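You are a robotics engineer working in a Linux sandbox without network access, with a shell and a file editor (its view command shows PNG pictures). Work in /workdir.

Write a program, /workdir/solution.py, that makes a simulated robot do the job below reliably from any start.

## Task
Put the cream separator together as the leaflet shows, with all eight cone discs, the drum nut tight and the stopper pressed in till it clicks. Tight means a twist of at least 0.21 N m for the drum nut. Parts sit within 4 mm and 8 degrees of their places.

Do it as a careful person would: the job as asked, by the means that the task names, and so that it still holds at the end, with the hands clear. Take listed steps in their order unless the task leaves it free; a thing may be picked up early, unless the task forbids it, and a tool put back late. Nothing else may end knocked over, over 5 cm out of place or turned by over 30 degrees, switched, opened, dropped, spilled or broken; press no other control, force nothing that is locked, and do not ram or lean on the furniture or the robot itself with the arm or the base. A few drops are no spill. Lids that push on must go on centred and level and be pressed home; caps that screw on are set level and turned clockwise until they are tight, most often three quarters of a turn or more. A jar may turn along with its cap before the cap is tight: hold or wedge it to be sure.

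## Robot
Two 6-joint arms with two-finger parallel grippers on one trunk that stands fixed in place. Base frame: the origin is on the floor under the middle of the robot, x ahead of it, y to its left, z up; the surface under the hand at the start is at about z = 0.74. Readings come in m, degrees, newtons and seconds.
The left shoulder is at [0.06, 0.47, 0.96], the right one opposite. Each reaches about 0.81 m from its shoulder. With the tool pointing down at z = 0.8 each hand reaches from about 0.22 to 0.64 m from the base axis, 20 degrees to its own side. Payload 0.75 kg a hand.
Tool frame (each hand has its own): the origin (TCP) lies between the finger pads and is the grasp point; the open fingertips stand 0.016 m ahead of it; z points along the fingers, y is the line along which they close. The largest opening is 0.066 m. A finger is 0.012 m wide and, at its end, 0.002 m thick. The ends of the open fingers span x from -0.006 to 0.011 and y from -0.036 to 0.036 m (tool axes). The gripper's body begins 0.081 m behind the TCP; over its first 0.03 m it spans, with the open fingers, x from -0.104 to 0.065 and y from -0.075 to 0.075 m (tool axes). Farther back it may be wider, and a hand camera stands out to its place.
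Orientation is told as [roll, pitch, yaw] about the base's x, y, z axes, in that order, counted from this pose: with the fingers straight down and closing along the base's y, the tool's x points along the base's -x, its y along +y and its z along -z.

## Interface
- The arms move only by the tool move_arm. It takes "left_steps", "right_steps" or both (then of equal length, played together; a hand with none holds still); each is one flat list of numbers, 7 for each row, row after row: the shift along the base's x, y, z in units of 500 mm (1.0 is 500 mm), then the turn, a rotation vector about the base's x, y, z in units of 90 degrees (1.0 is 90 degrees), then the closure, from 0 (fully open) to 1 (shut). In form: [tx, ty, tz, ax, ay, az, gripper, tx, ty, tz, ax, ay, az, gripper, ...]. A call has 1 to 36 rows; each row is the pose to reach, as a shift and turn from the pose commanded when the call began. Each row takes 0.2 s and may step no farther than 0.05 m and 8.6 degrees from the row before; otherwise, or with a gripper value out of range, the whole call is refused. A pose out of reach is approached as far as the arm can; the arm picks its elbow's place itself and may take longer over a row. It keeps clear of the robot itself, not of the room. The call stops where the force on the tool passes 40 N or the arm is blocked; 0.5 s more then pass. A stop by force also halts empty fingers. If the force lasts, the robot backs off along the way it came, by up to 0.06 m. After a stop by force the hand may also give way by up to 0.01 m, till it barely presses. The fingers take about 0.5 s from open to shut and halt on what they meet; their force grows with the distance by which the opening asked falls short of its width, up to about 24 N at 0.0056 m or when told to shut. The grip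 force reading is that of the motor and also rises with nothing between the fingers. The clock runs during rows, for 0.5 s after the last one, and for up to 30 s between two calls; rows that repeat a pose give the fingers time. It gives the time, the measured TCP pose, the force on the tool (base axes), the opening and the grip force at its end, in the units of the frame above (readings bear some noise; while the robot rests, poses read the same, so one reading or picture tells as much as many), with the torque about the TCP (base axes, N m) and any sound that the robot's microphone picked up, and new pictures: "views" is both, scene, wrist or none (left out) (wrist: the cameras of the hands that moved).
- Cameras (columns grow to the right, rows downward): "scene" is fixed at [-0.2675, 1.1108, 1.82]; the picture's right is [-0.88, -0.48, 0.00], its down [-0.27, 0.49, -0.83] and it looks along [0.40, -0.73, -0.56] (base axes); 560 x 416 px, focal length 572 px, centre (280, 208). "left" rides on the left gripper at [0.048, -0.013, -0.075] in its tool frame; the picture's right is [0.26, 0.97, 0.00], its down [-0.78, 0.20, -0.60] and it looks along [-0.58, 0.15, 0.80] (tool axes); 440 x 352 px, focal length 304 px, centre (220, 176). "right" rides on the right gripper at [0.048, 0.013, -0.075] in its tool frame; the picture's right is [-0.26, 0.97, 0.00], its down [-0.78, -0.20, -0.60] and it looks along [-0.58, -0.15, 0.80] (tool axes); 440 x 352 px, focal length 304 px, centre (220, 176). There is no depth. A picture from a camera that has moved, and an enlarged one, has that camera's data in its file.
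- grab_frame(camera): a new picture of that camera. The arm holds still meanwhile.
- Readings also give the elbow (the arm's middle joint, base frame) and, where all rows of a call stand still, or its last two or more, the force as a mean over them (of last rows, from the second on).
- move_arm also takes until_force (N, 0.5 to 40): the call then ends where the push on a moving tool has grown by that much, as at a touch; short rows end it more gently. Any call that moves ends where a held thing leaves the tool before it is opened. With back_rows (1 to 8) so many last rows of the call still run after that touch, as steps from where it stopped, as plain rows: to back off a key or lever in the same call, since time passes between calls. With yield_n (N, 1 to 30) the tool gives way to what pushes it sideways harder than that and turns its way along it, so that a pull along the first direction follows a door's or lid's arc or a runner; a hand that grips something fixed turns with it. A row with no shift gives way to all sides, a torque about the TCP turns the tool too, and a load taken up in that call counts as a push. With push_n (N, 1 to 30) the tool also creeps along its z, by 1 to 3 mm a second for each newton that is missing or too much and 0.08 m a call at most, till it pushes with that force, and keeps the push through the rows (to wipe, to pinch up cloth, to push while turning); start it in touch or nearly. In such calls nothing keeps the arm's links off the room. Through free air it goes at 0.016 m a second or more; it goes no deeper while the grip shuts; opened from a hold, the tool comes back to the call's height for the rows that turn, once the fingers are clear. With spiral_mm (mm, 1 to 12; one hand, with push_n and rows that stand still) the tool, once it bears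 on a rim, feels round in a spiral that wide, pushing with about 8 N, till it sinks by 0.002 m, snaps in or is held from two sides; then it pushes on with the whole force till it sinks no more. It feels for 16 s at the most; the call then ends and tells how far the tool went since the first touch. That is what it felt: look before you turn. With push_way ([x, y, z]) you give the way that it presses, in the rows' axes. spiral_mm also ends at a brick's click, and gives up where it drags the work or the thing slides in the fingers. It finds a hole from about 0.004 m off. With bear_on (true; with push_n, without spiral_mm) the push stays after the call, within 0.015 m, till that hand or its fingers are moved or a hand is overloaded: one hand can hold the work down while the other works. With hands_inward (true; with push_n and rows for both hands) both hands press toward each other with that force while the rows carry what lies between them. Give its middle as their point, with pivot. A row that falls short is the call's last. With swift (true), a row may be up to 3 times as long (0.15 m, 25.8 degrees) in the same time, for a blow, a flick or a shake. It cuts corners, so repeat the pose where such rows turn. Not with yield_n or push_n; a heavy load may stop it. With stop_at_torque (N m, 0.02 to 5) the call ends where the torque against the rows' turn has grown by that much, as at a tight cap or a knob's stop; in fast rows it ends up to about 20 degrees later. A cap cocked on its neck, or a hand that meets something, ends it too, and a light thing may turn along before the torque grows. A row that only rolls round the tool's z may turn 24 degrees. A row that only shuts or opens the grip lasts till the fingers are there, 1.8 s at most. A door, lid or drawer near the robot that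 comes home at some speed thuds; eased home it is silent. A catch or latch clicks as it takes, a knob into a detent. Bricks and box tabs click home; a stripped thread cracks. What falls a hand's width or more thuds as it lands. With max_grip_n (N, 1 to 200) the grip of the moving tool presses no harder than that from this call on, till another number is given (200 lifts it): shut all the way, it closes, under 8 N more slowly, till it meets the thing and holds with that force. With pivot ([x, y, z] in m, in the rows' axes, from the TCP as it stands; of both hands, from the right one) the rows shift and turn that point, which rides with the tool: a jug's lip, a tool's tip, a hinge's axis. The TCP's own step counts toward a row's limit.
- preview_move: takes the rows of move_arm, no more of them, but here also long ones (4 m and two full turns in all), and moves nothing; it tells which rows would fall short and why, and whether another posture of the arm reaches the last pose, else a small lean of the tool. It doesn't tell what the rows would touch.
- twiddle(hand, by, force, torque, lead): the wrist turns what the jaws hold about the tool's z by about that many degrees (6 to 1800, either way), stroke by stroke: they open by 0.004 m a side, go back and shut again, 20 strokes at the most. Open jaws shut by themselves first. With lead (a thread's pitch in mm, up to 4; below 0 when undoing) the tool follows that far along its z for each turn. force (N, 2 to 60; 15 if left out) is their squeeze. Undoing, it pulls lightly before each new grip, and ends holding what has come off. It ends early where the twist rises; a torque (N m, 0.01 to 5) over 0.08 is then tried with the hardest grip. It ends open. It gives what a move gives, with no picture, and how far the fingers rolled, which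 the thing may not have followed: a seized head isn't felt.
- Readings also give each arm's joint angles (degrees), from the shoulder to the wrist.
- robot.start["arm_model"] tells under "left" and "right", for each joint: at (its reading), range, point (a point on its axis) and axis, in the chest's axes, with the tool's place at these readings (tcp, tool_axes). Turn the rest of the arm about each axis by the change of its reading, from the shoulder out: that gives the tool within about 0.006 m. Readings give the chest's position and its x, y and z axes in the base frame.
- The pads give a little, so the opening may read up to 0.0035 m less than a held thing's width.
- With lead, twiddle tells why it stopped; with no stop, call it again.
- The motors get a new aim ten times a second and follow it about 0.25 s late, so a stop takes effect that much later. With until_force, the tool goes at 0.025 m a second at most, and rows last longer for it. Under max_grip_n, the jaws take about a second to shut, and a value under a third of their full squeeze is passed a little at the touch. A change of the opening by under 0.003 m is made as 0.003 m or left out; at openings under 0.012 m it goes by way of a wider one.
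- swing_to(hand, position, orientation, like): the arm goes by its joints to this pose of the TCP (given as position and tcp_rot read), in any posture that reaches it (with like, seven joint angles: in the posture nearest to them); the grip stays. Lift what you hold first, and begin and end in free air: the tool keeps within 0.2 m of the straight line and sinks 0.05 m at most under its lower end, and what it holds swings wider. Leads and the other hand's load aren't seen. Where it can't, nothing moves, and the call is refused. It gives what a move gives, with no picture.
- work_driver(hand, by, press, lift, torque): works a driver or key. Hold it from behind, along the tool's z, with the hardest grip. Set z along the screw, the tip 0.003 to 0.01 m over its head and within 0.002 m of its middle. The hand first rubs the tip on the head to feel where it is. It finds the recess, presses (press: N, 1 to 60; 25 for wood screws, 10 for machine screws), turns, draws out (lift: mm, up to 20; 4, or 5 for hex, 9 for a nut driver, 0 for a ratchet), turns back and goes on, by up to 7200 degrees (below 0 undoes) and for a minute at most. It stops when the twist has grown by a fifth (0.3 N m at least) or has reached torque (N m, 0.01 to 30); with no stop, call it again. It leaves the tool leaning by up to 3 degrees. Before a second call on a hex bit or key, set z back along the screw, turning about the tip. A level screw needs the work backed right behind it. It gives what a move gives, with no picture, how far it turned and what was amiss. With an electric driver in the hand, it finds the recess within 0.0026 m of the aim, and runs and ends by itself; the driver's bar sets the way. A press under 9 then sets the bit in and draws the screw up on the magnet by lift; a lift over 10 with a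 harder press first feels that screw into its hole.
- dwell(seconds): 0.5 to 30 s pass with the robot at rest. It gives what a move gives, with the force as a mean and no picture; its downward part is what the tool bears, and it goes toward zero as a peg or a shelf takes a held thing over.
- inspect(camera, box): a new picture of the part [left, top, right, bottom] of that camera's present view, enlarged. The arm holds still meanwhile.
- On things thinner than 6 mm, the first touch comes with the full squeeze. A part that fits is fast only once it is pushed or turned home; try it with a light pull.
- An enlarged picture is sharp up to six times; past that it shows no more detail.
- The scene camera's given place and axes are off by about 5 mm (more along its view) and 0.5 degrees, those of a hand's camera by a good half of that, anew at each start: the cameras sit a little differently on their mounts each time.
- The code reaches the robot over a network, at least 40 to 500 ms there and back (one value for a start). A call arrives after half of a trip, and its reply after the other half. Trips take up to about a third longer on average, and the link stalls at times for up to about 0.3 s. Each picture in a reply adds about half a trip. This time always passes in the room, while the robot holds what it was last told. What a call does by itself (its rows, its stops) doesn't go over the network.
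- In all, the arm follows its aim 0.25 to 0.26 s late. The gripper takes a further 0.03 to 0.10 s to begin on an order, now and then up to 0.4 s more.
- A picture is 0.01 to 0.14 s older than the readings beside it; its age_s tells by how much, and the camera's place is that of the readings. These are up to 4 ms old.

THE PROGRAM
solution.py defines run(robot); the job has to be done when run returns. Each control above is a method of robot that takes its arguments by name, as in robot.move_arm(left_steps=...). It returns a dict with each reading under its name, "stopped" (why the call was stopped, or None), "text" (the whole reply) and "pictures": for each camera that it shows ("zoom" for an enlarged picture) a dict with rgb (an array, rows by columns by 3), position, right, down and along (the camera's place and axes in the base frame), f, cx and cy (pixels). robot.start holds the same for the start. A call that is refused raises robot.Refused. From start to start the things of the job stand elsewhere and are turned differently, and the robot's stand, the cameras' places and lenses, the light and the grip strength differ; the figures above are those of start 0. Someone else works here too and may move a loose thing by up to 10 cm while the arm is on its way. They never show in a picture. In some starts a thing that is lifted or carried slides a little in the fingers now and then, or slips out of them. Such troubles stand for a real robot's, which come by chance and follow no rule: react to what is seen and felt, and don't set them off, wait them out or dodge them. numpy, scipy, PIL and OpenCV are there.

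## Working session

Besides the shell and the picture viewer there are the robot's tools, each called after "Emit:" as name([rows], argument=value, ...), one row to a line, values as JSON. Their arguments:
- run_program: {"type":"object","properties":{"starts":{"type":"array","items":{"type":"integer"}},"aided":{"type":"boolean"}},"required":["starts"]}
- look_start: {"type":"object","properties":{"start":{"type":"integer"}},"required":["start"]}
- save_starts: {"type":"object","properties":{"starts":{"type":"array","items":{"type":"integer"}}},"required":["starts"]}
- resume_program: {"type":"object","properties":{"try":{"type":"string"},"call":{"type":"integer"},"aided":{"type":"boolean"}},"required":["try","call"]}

Start 0 reads:
time_s: 0.0
left_position: [0.3324, 0.1209, 1.0038]
left_tcp_rot: [1.0, 0.8, -0.2]
left_ft_force: [0.3, -0.6, -0.7]
left_moment: [0.02, -0.02, 0.01]
left_finger_gap: 0.066
left_finger_force: 0.1
left_joint angles: [52.1, 17.7, 0.0, 76.8, 0.0, 86.7, 51.8]
left_elbow: [0.1509, 0.3529, 1.2281]
right_position: [0.3256, -0.1362, 1.059]
right_tcp_rot: [-0.9, 0.7, 0.2]
right_ft_force: [-0.7, 0.1, 0.6]
right_moment: [-0.02, -0.01, 0.0]
right_finger_gap: 0.066
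right_finger_force: 0.0
right_joint angles: [51.5, 14.3, 0.0, 71.4, 0.0, 95.5, 51.2]
right_elbow: [0.1419, -0.3671, 1.236]
chest position: [0.0001, 0.0001, 0.96]
chest axes: [[1.0, 0.0, 0.0], [0.0, 1.0, 0.0], [0.0, 0.0, 1.0]]
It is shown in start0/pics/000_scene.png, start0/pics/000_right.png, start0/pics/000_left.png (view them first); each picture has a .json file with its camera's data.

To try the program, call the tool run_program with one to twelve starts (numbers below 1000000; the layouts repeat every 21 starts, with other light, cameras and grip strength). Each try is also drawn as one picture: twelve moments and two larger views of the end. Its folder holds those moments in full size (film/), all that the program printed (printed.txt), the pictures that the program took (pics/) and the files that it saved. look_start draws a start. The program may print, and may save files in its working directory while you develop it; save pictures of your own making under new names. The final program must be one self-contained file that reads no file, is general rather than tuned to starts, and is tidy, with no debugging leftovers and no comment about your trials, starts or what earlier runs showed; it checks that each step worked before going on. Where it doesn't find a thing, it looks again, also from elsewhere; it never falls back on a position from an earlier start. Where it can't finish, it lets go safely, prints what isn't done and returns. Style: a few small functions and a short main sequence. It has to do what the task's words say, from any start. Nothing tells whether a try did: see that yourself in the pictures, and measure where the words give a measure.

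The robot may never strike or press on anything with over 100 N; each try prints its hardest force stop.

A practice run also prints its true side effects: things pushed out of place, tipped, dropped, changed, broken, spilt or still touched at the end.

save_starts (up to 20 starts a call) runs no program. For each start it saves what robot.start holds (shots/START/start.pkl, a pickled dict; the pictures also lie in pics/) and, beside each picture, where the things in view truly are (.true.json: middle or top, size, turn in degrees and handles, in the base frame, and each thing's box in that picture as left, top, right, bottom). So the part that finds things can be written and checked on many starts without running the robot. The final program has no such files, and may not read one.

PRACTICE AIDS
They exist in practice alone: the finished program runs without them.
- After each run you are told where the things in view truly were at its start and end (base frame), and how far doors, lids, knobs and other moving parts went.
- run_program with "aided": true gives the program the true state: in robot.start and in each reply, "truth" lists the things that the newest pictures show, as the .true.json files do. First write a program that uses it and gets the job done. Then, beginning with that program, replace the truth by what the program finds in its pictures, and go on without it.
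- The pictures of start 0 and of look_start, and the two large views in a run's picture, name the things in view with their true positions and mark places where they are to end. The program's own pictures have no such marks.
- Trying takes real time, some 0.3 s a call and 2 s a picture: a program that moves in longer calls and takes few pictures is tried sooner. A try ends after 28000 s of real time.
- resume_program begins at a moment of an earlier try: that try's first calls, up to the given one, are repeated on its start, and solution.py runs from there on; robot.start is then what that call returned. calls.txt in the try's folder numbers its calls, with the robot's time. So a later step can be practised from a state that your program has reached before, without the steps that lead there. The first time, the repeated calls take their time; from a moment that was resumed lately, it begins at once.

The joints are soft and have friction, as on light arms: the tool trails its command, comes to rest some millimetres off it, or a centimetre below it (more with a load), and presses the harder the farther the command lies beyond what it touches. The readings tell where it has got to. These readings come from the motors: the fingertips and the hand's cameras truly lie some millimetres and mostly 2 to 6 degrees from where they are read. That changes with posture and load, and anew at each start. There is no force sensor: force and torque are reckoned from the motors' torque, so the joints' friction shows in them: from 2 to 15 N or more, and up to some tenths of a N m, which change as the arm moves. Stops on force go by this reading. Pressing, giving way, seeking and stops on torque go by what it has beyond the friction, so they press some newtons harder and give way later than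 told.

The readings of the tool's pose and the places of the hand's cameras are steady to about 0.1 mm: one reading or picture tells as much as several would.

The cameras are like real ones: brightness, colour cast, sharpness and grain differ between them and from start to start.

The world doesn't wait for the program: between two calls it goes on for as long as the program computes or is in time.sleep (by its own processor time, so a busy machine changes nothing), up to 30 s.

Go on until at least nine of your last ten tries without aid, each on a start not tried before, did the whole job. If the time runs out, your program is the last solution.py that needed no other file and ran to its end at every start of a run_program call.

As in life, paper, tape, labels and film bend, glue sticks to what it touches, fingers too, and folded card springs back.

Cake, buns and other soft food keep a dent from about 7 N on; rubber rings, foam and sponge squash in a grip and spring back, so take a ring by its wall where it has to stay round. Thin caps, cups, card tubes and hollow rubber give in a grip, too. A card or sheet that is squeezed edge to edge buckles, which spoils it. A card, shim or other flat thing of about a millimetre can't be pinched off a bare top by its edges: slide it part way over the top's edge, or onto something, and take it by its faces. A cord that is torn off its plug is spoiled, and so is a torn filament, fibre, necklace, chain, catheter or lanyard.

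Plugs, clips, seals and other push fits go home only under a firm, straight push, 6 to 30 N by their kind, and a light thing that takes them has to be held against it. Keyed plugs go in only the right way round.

```bash
cd /workdir; ls -laR . | head -50; nproc; free -g; python3 -V
```

```text
.:
total 16
drwxr-xr-x  4 agent agent 4096 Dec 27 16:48 .
drwxr-xr-x 22 root  root  4096 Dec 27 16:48 ..
drwxr-xr-x  2 agent agent 4096 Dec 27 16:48 pics
drwxr-xr-x  3 agent agent 4096 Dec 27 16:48 start0

./pics:
total 8
drwxr-xr-x 2 agent agent 4096 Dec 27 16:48 .
drwxr-xr-x 4 agent agent 4096 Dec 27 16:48 ..

./start0:
total 12
drwxr-xr-x 3 agent agent 4096 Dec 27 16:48 .
drwxr-xr-x 4 agent agent 4096 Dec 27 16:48 ..
drwxr-xr-x 2 agent agent 4096 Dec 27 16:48 pics

./start0/pics:
total 924
drwxr-xr-x 2 agent agent   4096 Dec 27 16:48 .
drwxr-xr-x 3 agent agent   4096 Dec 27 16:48 ..
-rw-r--r-- 1 agent agent    197 Jan  1  1970 000_left.json
-rw-r--r-- 1 agent agent 226991 Jan  1  1970 000_left.png
-rw-r--r-- 1 agent agent    200 Jan  1  1970 000_right.json
-rw-r--r-- 1 agent agent 246614 Jan  1  1970 000_right.png
-rw-r--r-- 1 agent agent    197 Jan  1  1970 000_scene.json
-rw-r--r-- 1 agent agent 444465 Jan  1  1970 000_scene.png
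2
               total        used        free      shared  buff/cache   available
Mem:               3           0           3           0           0           3
Swap:              0           0           0
Python 3.13.15
```

View /workdir/start0/pics/000_scene.png

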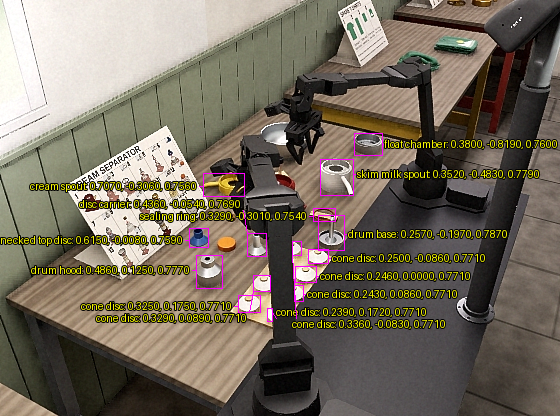

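View /workdir/start0/pics/000_right.png

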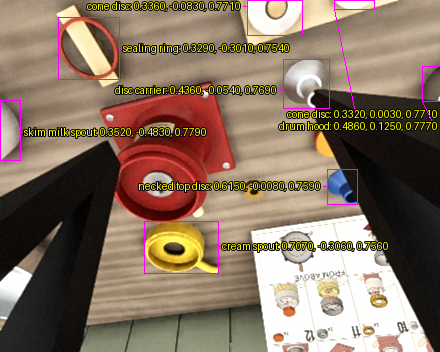

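View /workdir/start0/pics/000_left.png

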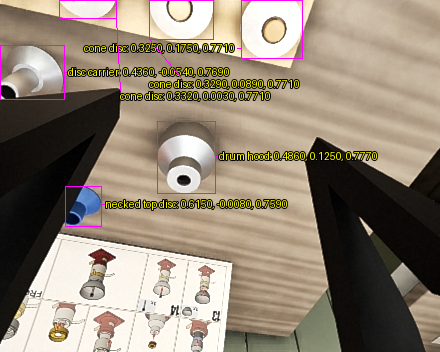

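Emit:
save_starts(starts=[0,1,2,3,4,5,6,7,8,9,10,11,12,13,14,15,16,17,18,19])

```text
shots/0: start.pkl, pics/000_scene.true.json, pics/000_right.true.json, pics/000_left.true.json
shots/1: start.pkl, pics/000_scene.true.json, pics/000_right.true.json, pics/000_left.true.json
shots/2: start.pkl, pics/000_scene.true.json, pics/000_right.true.json, pics/000_left.true.json
shots/3: start.pkl, pics/000_scene.true.json, pics/000_right.true.json, pics/000_left.true.json
shots/4: start.pkl, pics/000_scene.true.json, pics/000_right.true.json, pics/000_left.true.json
shots/5: start.pkl, pics/000_scene.true.json, pics/000_right.true.json, pics/000_left.true.json
shots/6: start.pkl, pics/000_scene.true.json, pics/000_right.true.json, pics/000_left.true.json
shots/7: start.pkl, pics/000_scene.true.json, pics/000_right.true.json, pics/000_left.true.json
shots/8: start.pkl, pics/000_scene.true.json, pics/000_right.true.json, pics/000_left.true.json
shots/9: start.pkl, pics/000_scene.true.json, pics/000_right.true.json, pics/000_left.true.json
shots/10: start.pkl, pics/000_scene.true.json, pics/000_right.true.json, pics/000_left.true.json
shots/11: start.pkl, pics/000_scene.true.json, pics/000_right.true.json, pics/000_left.true.json
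shots/12: start.pkl, pics/000_scene.true.json, pics/000_right.true.json, pics/000_left.true.json
shots/13: start.pkl, pics/000_scene.true.json, pics/000_right.true.json, pics/000_left.true.json
shots/14: start.pkl, pics/000_scene.true.json, pics/000_right.true.json, pics/000_left.true.json
shots/15: start.pkl, pics/000_scene.true.json, pics/000_right.true.json, pics/000_left.true.json
shots/16: start.pkl, pics/000_scene.true.json, pics/000_right.true.json, pics/000_left.true.json
shots/17: start.pkl, pics/000_scene.true.json, pics/000_right.true.json, pics/000_left.true.json
shots/18: start.pkl, pics/000_scene.true.json, pics/000_right.true.json, pics/000_left.true.json
shots/19: start.pkl, pics/000_scene.true.json, pics/000_right.true.json, pics/000_left.true.json
```

```bash
cd /workdir; cat start0/pics/*.json; ls -R shots | head -30; pip list 2>/dev/null
```

```text
{"position": [0.2855, 0.107, 1.0791], "right": [-0.2531, 0.9673, 0.0214], "down": [0.7845, 0.1922, 0.5896], "along": [0.5662, 0.1661, -0.8074], "f": 304.5, "cx": 220.0, "cy": 176.0, "age_s": 0.124}{"position": [0.2787, -0.1224, 1.1343], "right": [0.2501, 0.9681, -0.0175], "down": [0.7845, -0.192, 0.5897], "along": [0.5675, -0.1612, -0.8075], "f": 304.5, "cx": 220.0, "cy": 176.0, "age_s": 0.093}{"position": [-0.2675, 1.1108, 1.82], "right": [-0.8759, -0.4824, 0.0], "down": [-0.2693, 0.489, -0.8296], "along": [0.4002, -0.7267, -0.5583], "f": 571.5, "cx": 280.0, "cy": 208.0, "age_s": 0.121}shots:
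0
1
10
11
12
13
14
15
16
17
18
19
2
3
4
5
6
7
8
9

shots/0:
pics
start.pkl

shots/0/pics:
000_left.json
000_left.png
000_left.true.json
```

Emit:
look_start(start=1)

```text
time_s: 0.0
left_position: [0.2747, 0.092, 1.0701]
left_tcp_rot: [1.2, 0.7, -0.2]
left_ft_force: [0.4, -0.4, -0.6]
left_moment: [-0.01, 0.03, 0.0]
left_finger_gap: 0.066
left_finger_force: 0.0
left_joint angles: [60.4, 16.4, 0.0, 66.2, 0.0, 98.7, 60.2]
left_elbow: [0.13, 0.3471, 1.2313]
right_position: [0.3017, -0.1842, 1.0712]
right_tcp_rot: [-0.9, 0.7, 0.3]
right_ft_force: [-0.5, 0.5, -0.5]
right_moment: [-0.04, -0.01, 0.0]
right_finger_gap: 0.066
right_finger_force: 0.0
right_joint angles: [49.8, 3.7, 0.0, 83.4, 0.0, 94.1, 49.4]
right_elbow: [0.1113, -0.4101, 1.2559]
chest position: [-0.0001, -0.0, 0.96]
chest axes: [[1.0, 0.0, 0.0], [0.0, 1.0, 0.0], [0.0, 0.0, 1.0]]
pictures: runs/002_start1/pics/000_scene.png, runs/002_start1/pics/000_right.png, runs/002_start1/pics/000_left.png
```

```bash
cd /workdir; mkdir -p dev; cat > dev/mont.py <<'E'
import sys,cv2,numpy as np
def mont(files,out,cols,scale=1):
    ims=[cv2.imread(f) if isinstance(f,str) else f for f in files]
    ims=[cv2.resize(i,None,fx=scale,fy=scale,interpolation=cv2.INTER_CUBIC if scale>1 else cv2.INTER_AREA) for i in ims]
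    h=max(i.shape[0] for i in ims);w=max(i.shape[1] for i in ims)
    rows=(len(ims)+cols-1)//cols
    M=np.zeros((rows*h,cols*w,3),np.uint8)
    for k,i in enumerate(ims):
        M[k//cols*h:k//cols*h+i.shape[0],k%cols*w:k%cols*w+i.shape[1]]=i
    cv2.imwrite(out,M)
if __name__=='__main__':
    mont(sys.argv[4:],sys.argv[1],int(sys.argv[2]),float(sys.argv[3]))
E
python3 dev/mont.py dev/m.png 3 1 shots/{0,1,2,3,4,5,6,7,8}/pics/000_scene.png; python3 dev/mont.py dev/m2.png 1 3 shots/0/pics/000_scene.png
```

```text
(no output)
```

View /workdir/dev/m.png

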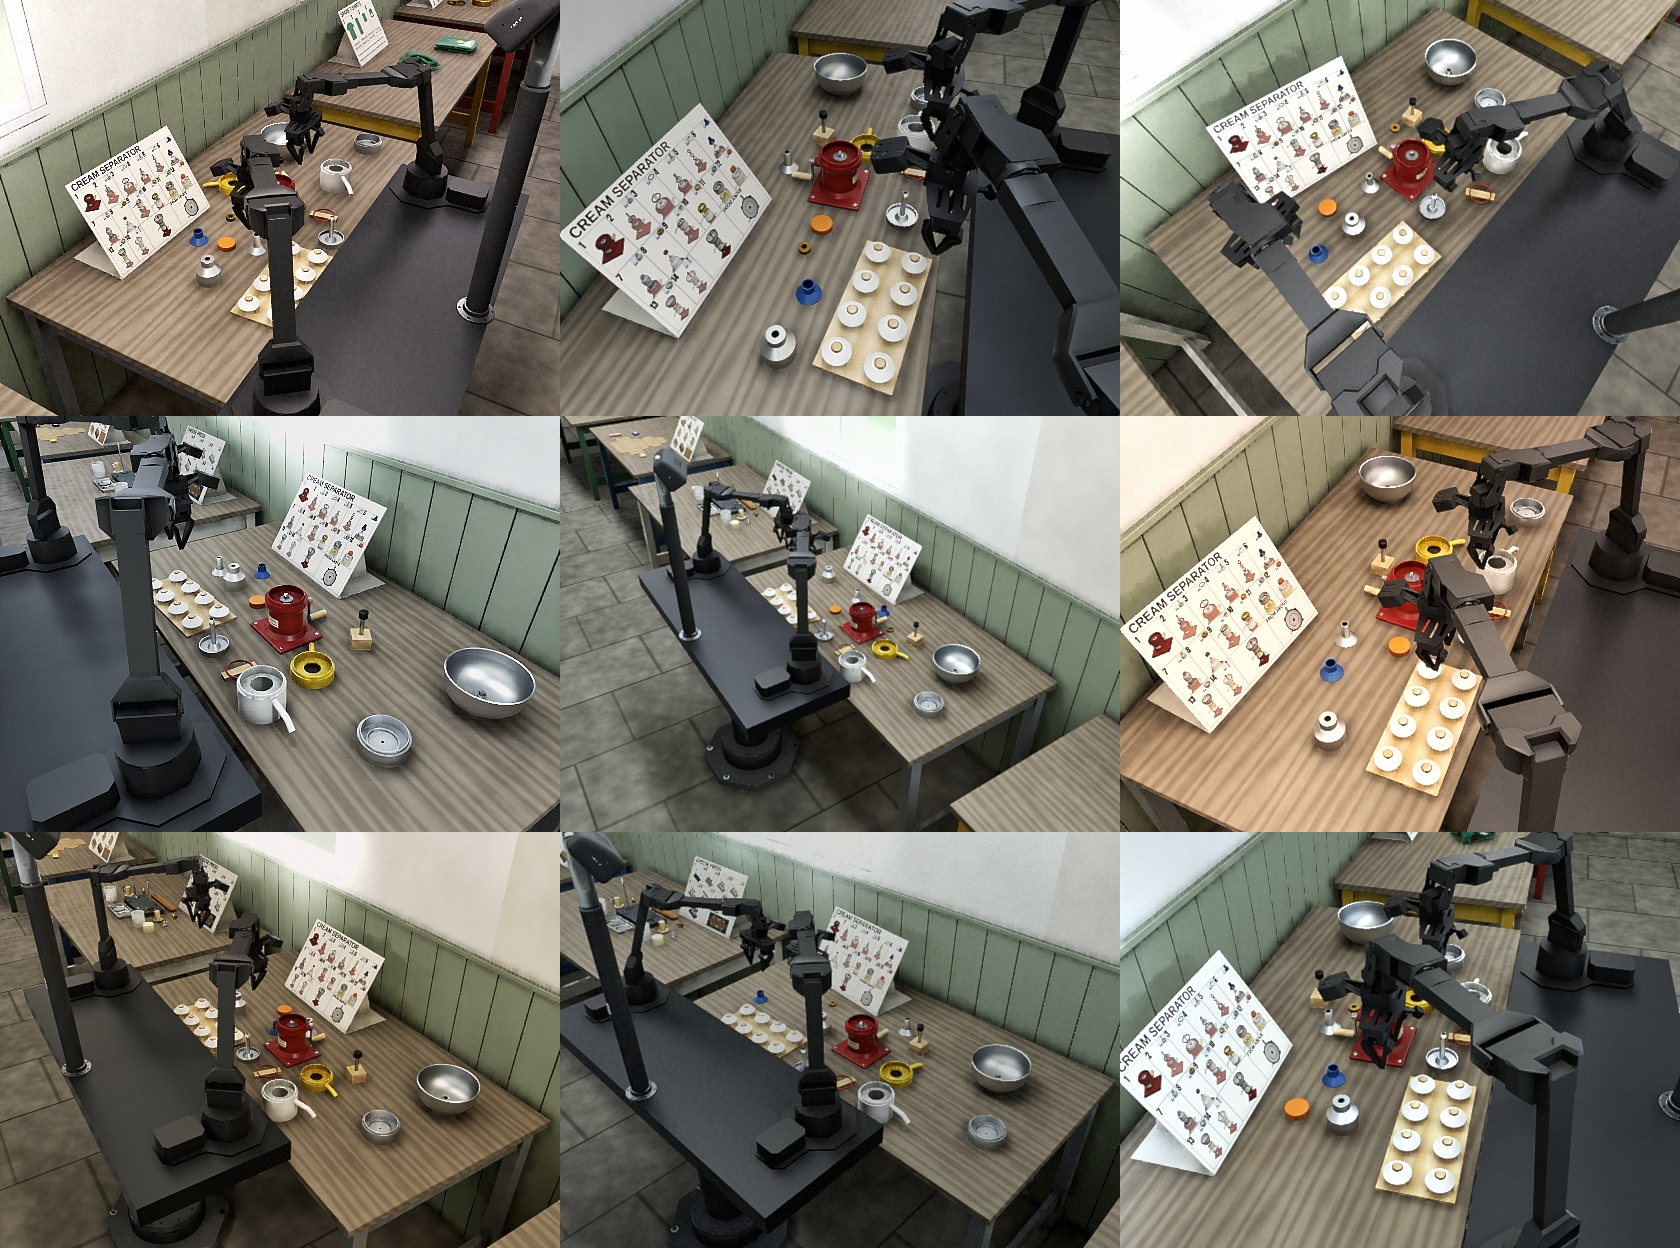

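View /workdir/dev/m2.png

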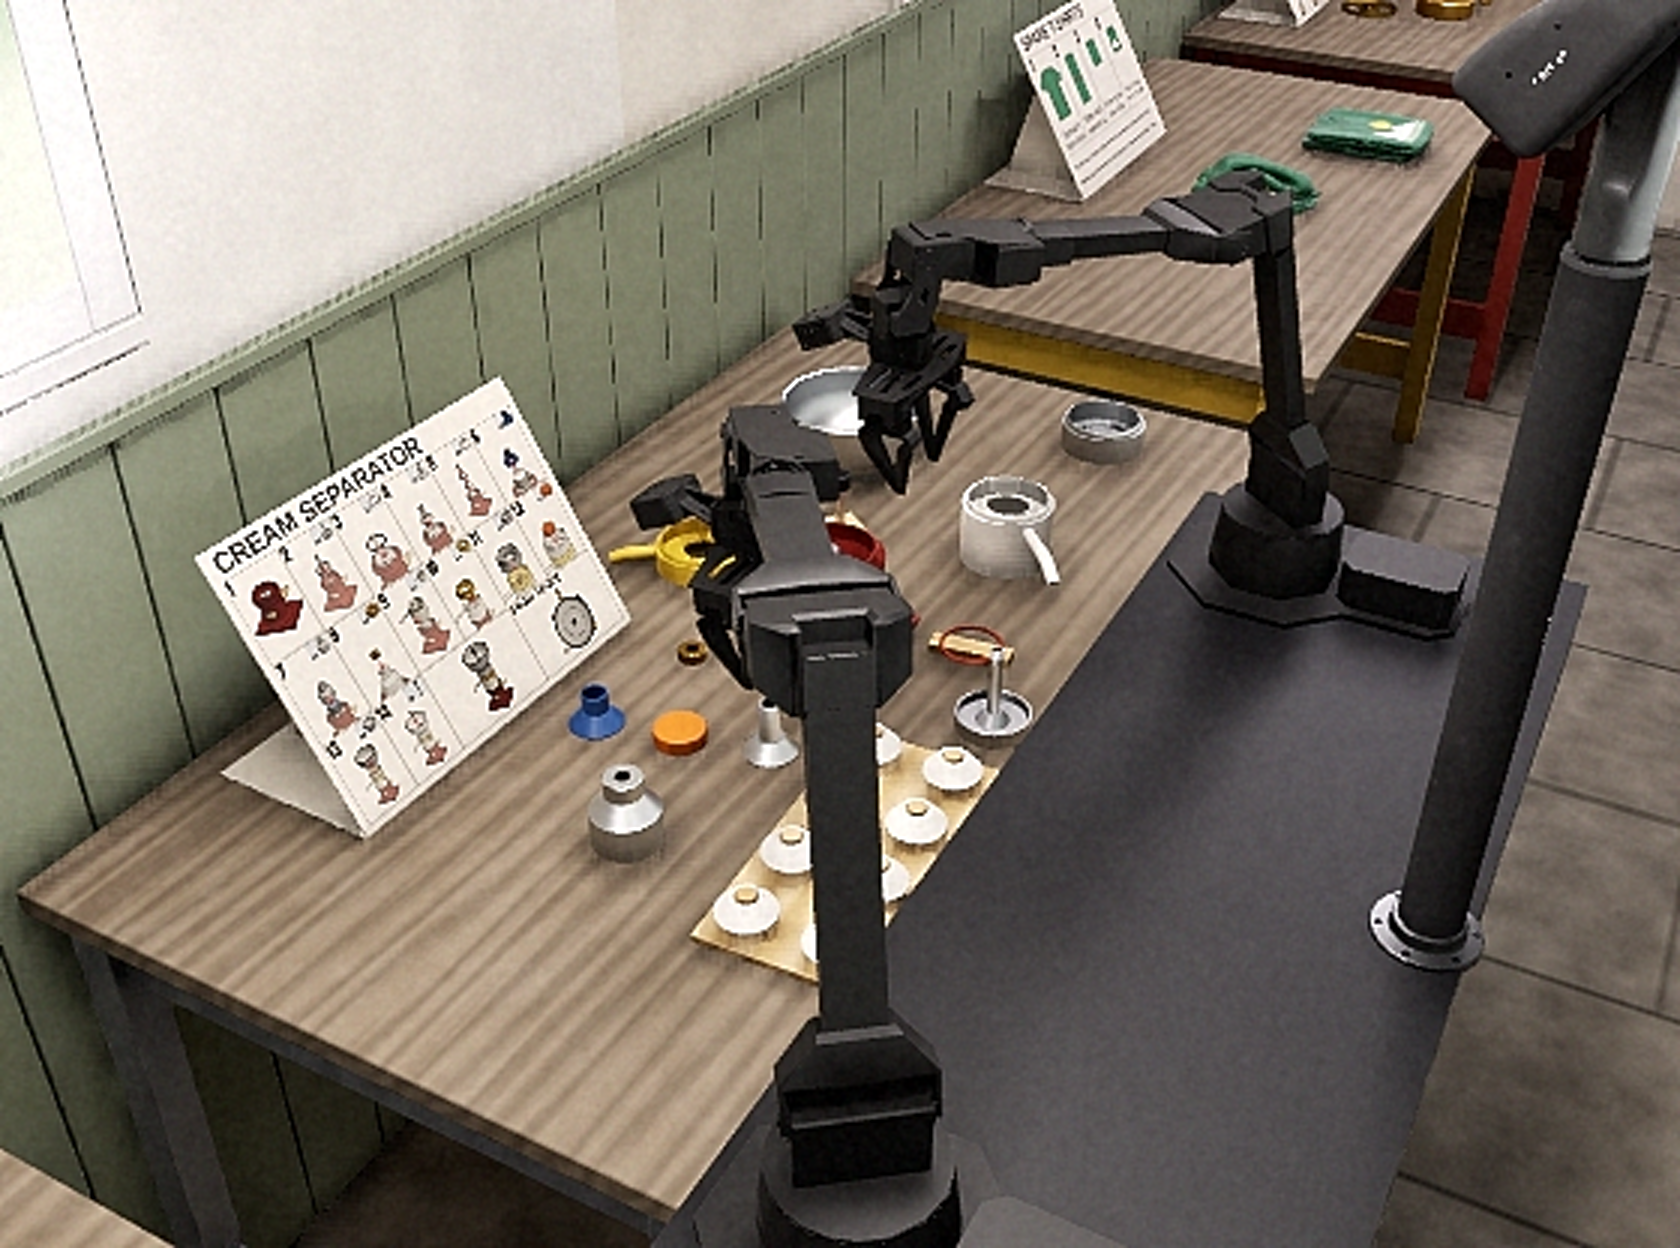

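```bash
cd /workdir; cat > solution.py <<'E'
def run(robot):
    print(robot.start.keys())
    print(robot.start.get('truth'))
    for box in ([0,100,220,340],[20,130,130,230],[90,110,200,210],[20,210,130,310],[90,180,200,280],[60,260,150,340],[230,110,340,220],[200,180,330,380],[240,40,400,170]):
        r=robot.inspect(camera='scene',box=box)
        print(r['text'])
        print({k:(v if k!='rgb' else v.shape) for k,v in r['pictures']['zoom'].items()})
E
```

```text
(no output)
```

Emit:
run_program(starts=[1], aided=true)

```text
start 1: the program ran to its end; ended at 2 s after 9 calls; force stops 0; side effects: none; picture: runs/003_start1/film.png
truly, at the start (base frame, m): drum base middle [0.342, -0.226, 0.787], turned 59.0 degrees; sealing ring middle [0.33, -0.401, 0.754], turned -92.0 degrees; disc carrier middle [0.686, -0.342, 0.769], turned -62.0 degrees; cone disc middle [0.323, 0.176, 0.771], turned -97.0 degrees; cone disc middle [0.313, 0.091, 0.771], turned -97.0 degrees; cone disc middle [0.302, 0.006, 0.771], turned -97.0 degrees; cone disc middle [0.292, -0.08, 0.771], turned -97.0 degrees; cone disc middle [0.408, 0.166, 0.771], turned -97.0 degrees; cone disc middle [0.398, 0.081, 0.771], turned -97.0 degrees; cone disc middle [0.388, -0.004, 0.771], turned -97.0 degrees; cone disc middle [0.378, -0.09, 0.771], turned -97.0 degrees; necked top disc middle [0.504, 0.044, 0.759], turned 164.0 degrees; drum hood middle [0.52, 0.186, 0.777], turned -91.0 degrees; skim milk spout middle [0.352, -0.569, 0.779], turned -91.0 degrees; cream spout middle [0.486, -0.491, 0.756], turned -83.0 degrees; float chamber middle [0.342, -0.769, 0.76], turned -100.0 degrees
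truly, at the end (base frame, m): drum base middle [0.342, -0.226, 0.787], turned 59.0 degrees; sealing ring middle [0.33, -0.401, 0.754], turned -92.0 degrees; disc carrier middle [0.686, -0.342, 0.769], turned -62.0 degrees; cone disc middle [0.323, 0.176, 0.771], turned -97.0 degrees; cone disc middle [0.313, 0.091, 0.771], turned -97.0 degrees; cone disc middle [0.302, 0.006, 0.771], turned -97.0 degrees; cone disc middle [0.292, -0.08, 0.771], turned -97.0 degrees; cone disc middle [0.408, 0.166, 0.771], turned -97.0 degrees; cone disc middle [0.398, 0.081, 0.771], turned -97.0 degrees; cone disc middle [0.388, -0.004, 0.771], turned -97.0 degrees; cone disc middle [0.378, -0.09, 0.771], turned -97.0 degrees; necked top disc middle [0.504, 0.044, 0.759], turned 164.0 degrees; drum hood middle [0.52, 0.186, 0.777], turned -91.0 degrees; skim milk spout middle [0.352, -0.569, 0.779], turned -91.0 degrees; cream spout middle [0.486, -0.491, 0.756], turned -83.0 degrees; float chamber middle [0.342, -0.769, 0.76], turned -100.0 degrees
 'f': 733.6, 'cx': 485.3, 'cy': 187.2, 'age_s': 0.09, 'rgb': (416, 560, 3)}
4.16 times; it has an f, cx and cy of its own
{'position': array([0.3118, 0.5166, 1.5465]), 'right': array([-0.9679, -0.2512,  0.    ]), 'down': array([-0.1824,  0.703 , -0.6874]), 'along': array([ 0.1727, -0.6654, -0.7263]), 'f': 1760.7, 'cx': 1132.8, 'cy': 324.5, 'age_s': 0.094, 'rgb': (416, 560, 3)}
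4.16 times; it has an f, cx and cy of its own
{'position': array([0.3118, 0.5166, 1.5465]), 'right': array([-0.9679, -0.2512,  0.    ]), 'down': array([-0.1824,  0.703 , -0.6874]), 'along': array([ 0.1727, -0.6654, -0.7263]), 'f': 1760.7, 'cx': 841.6, 'cy': 407.7, 'age_s': 0.078, 'rgb': (416, 560, 3)}
4.16 times; it has an f, cx and cy of its own
{'position': array([0.3118, 0.5166, 1.5465]), 'right': array([-0.9679, -0.2512,  0.    ]), 'down': array([-0.1824,  0.703 , -0.6874]), 'along': array([ 0.1727, -0.6654, -0.7263]), 'f': 1760.7, 'cx': 1132.8, 'cy': -8.3, 'age_s': 0.082, 'rgb': (416, 560, 3)}
4.16 times; it has an f, cx and cy of its own
{'position': array([0.3118, 0.5166, 1.5465]), 'right': array([-0.9679, -0.2512,  0.    ]), 'down': array([-0.1824,  0.703 , -0.6874]), 'along': array([ 0.1727, -0.6654, -0.7263]), 'f': 1760.7, 'cx': 841.6, 'cy': 116.5, 'age_s': 0.076, 'rgb': (416, 560, 3)}
5.20 times; it has an f, cx and cy of its own
{'position': array([0.3118, 0.5166, 1.5465]), 'right': array([-0.9679, -0.2512,  0.    ]), 'down': array([-0.1824,  0.703 , -0.6874]), 'along': array([ 0.1727, -0.6654, -0.7263]), 'f': 2200.9, 'cx': 1190.0, 'cy': -270.4, 'age_s': 0.08, 'rgb': (416, 560, 3)}
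3.78 times; it has an f, cx and cy of its own
{'position': array([0.3118, 0.5166, 1.5465]), 'right': array([-0.9679, -0.2512,  0.    ]), 'down': array([-0.1824,  0.703 , -0.6874]), 'along': array([ 0.1727, -0.6654, -0.7263]), 'f': 1600.7, 'cx': 261.1, 'cy': 370.6, 'age_s': 0.074, 'rgb': (416, 560, 3)}
2.08 times; it has an f, cx and cy of its own
{'position': array([0.3118, 0.5166, 1.5465]), 'right': array([-0.9679, -0.2512,  0.    ]), 'down': array([-0.1824,  0.703 , -0.6874]), 'along': array([ 0.1727, -0.6654, -0.7263]), 'f': 880.4, 'cx': 311.2, 'cy': 58.2, 'age_s': 0.102, 'rgb': (416, 560, 3)}
3.20 times; it has an f, cx and cy of its own
{'position': array([0.3118, 0.5166, 1.5465]), 'right': array([-0.9679, -0.2512,  0.    ]), 'down': array([-0.1824,  0.703 , -0.6874]), 'along': array([ 0.1727, -0.6654, -0.7263]), 'f': 1354.4, 'cx': 152.0, 'cy': 537.6, 'age_s': 0.096, 'rgb': (416, 560, 3)}
```

```bash
cd /workdir; ls -R runs/003_start1; head -c 1500 runs/003_start1/printed.txt; python3 dev/mont.py dev/m.png 2 1.6 runs/003_start1/pics/00{2,3,4,5}_zoom.png;  python3 dev/mont.py dev/m2.png 2 1.6 runs/003_start1/pics/00{6,7,8,9}_zoom.png
```

```text
runs/003_start1:
calls.txt
film
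film.png
pics
printed.txt
solution.py

runs/003_start1/film:
00_0s.png
01_0s.png
02_0s.png
03_0s.png
04_0s.png
05_0s.png
06_2s.png
07_2s.png
08_2s.png
09_2s.png
10_2s.png
11_2s.png

runs/003_start1/pics:
000_left.json
000_left.png
000_right.json
000_right.png
000_scene.json
000_scene.png
001_zoom.json
001_zoom.png
002_zoom.json
002_zoom.png
003_zoom.json
003_zoom.png
004_zoom.json
004_zoom.png
005_zoom.json
005_zoom.png
006_zoom.json
006_zoom.png
007_zoom.json
007_zoom.png
008_zoom.json
008_zoom.png
009_zoom.json
009_zoom.png
dict_keys(['stopped', 'text', 'time_s', 'left_position', 'left_tcp_rot', 'left_ft_force', 'left_moment', 'left_finger_gap', 'left_finger_force', 'left_joint angles', 'left_elbow', 'right_position', 'right_tcp_rot', 'right_ft_force', 'right_moment', 'right_finger_gap', 'right_finger_force', 'right_joint angles', 'right_elbow', 'chest position', 'chest axes', 'truth', 'pictures', 'arm_model'])
[{'name': 'drum base', 'centre': [0.342, -0.226, 0.787], 'size': [0.078, 0.078, 0.095], 'yaw': 59.0, 'tilt': 0, 'foot_top_z': [0.74, 0.835]}, {'name': 'sealing ring', 'centre': [0.33, -0.401, 0.754], 'size': [0.07, 0.07, 0.004], 'yaw': -92.0, 'tilt': 0, 'foot_top_z': [0.752, 0.756]}, {'name': 'disc carrier', 'centre': [0.686, -0.342, 0.769], 'size': [0.058, 0.058, 0.058], 'yaw': -62.0, 'tilt': 0, 'foot_top_z': [0.74, 0.798]}, {'name': 'cone disc', 'centre': [0.323, 0.176, 0.771], 'size': [0.058, 0.057, 0.018], 'yaw': -97.0, 'tilt': 0, 'foot_top_z': [0.762, 0.78]}, {'name': 'cone disc', 'centre': [0.313, 0.091, 0.771], 'size': [0.058, 0.057, 0.018], 'yaw': -97.0, 'tilt': 0, 'foot_top_z': [0.762, 0.78]}, {'name': 'cone disc', 'centre': [0.302, 0.006, 0.771], 'size': [0.058, 0.057, 0.018], 'yaw': -97.0, 'tilt': 0, 'foot_top_z': [0.762, 0.78]}, {'name': 'cone disc',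 'centre': [0.292, -0.08, 0.771], 'size': [0.058, 0.057, 0.018], 'yaw': -97.0, 'tilt': 0, 'foot_top_z': [0.762, 0.78]}, {'name': 'cone disc', 'centre': [0.408, 0.166, 0.771], 'size': [0.058, 0.057, 0.018], 'yaw': -97.0, 'tilt': 0, 
```

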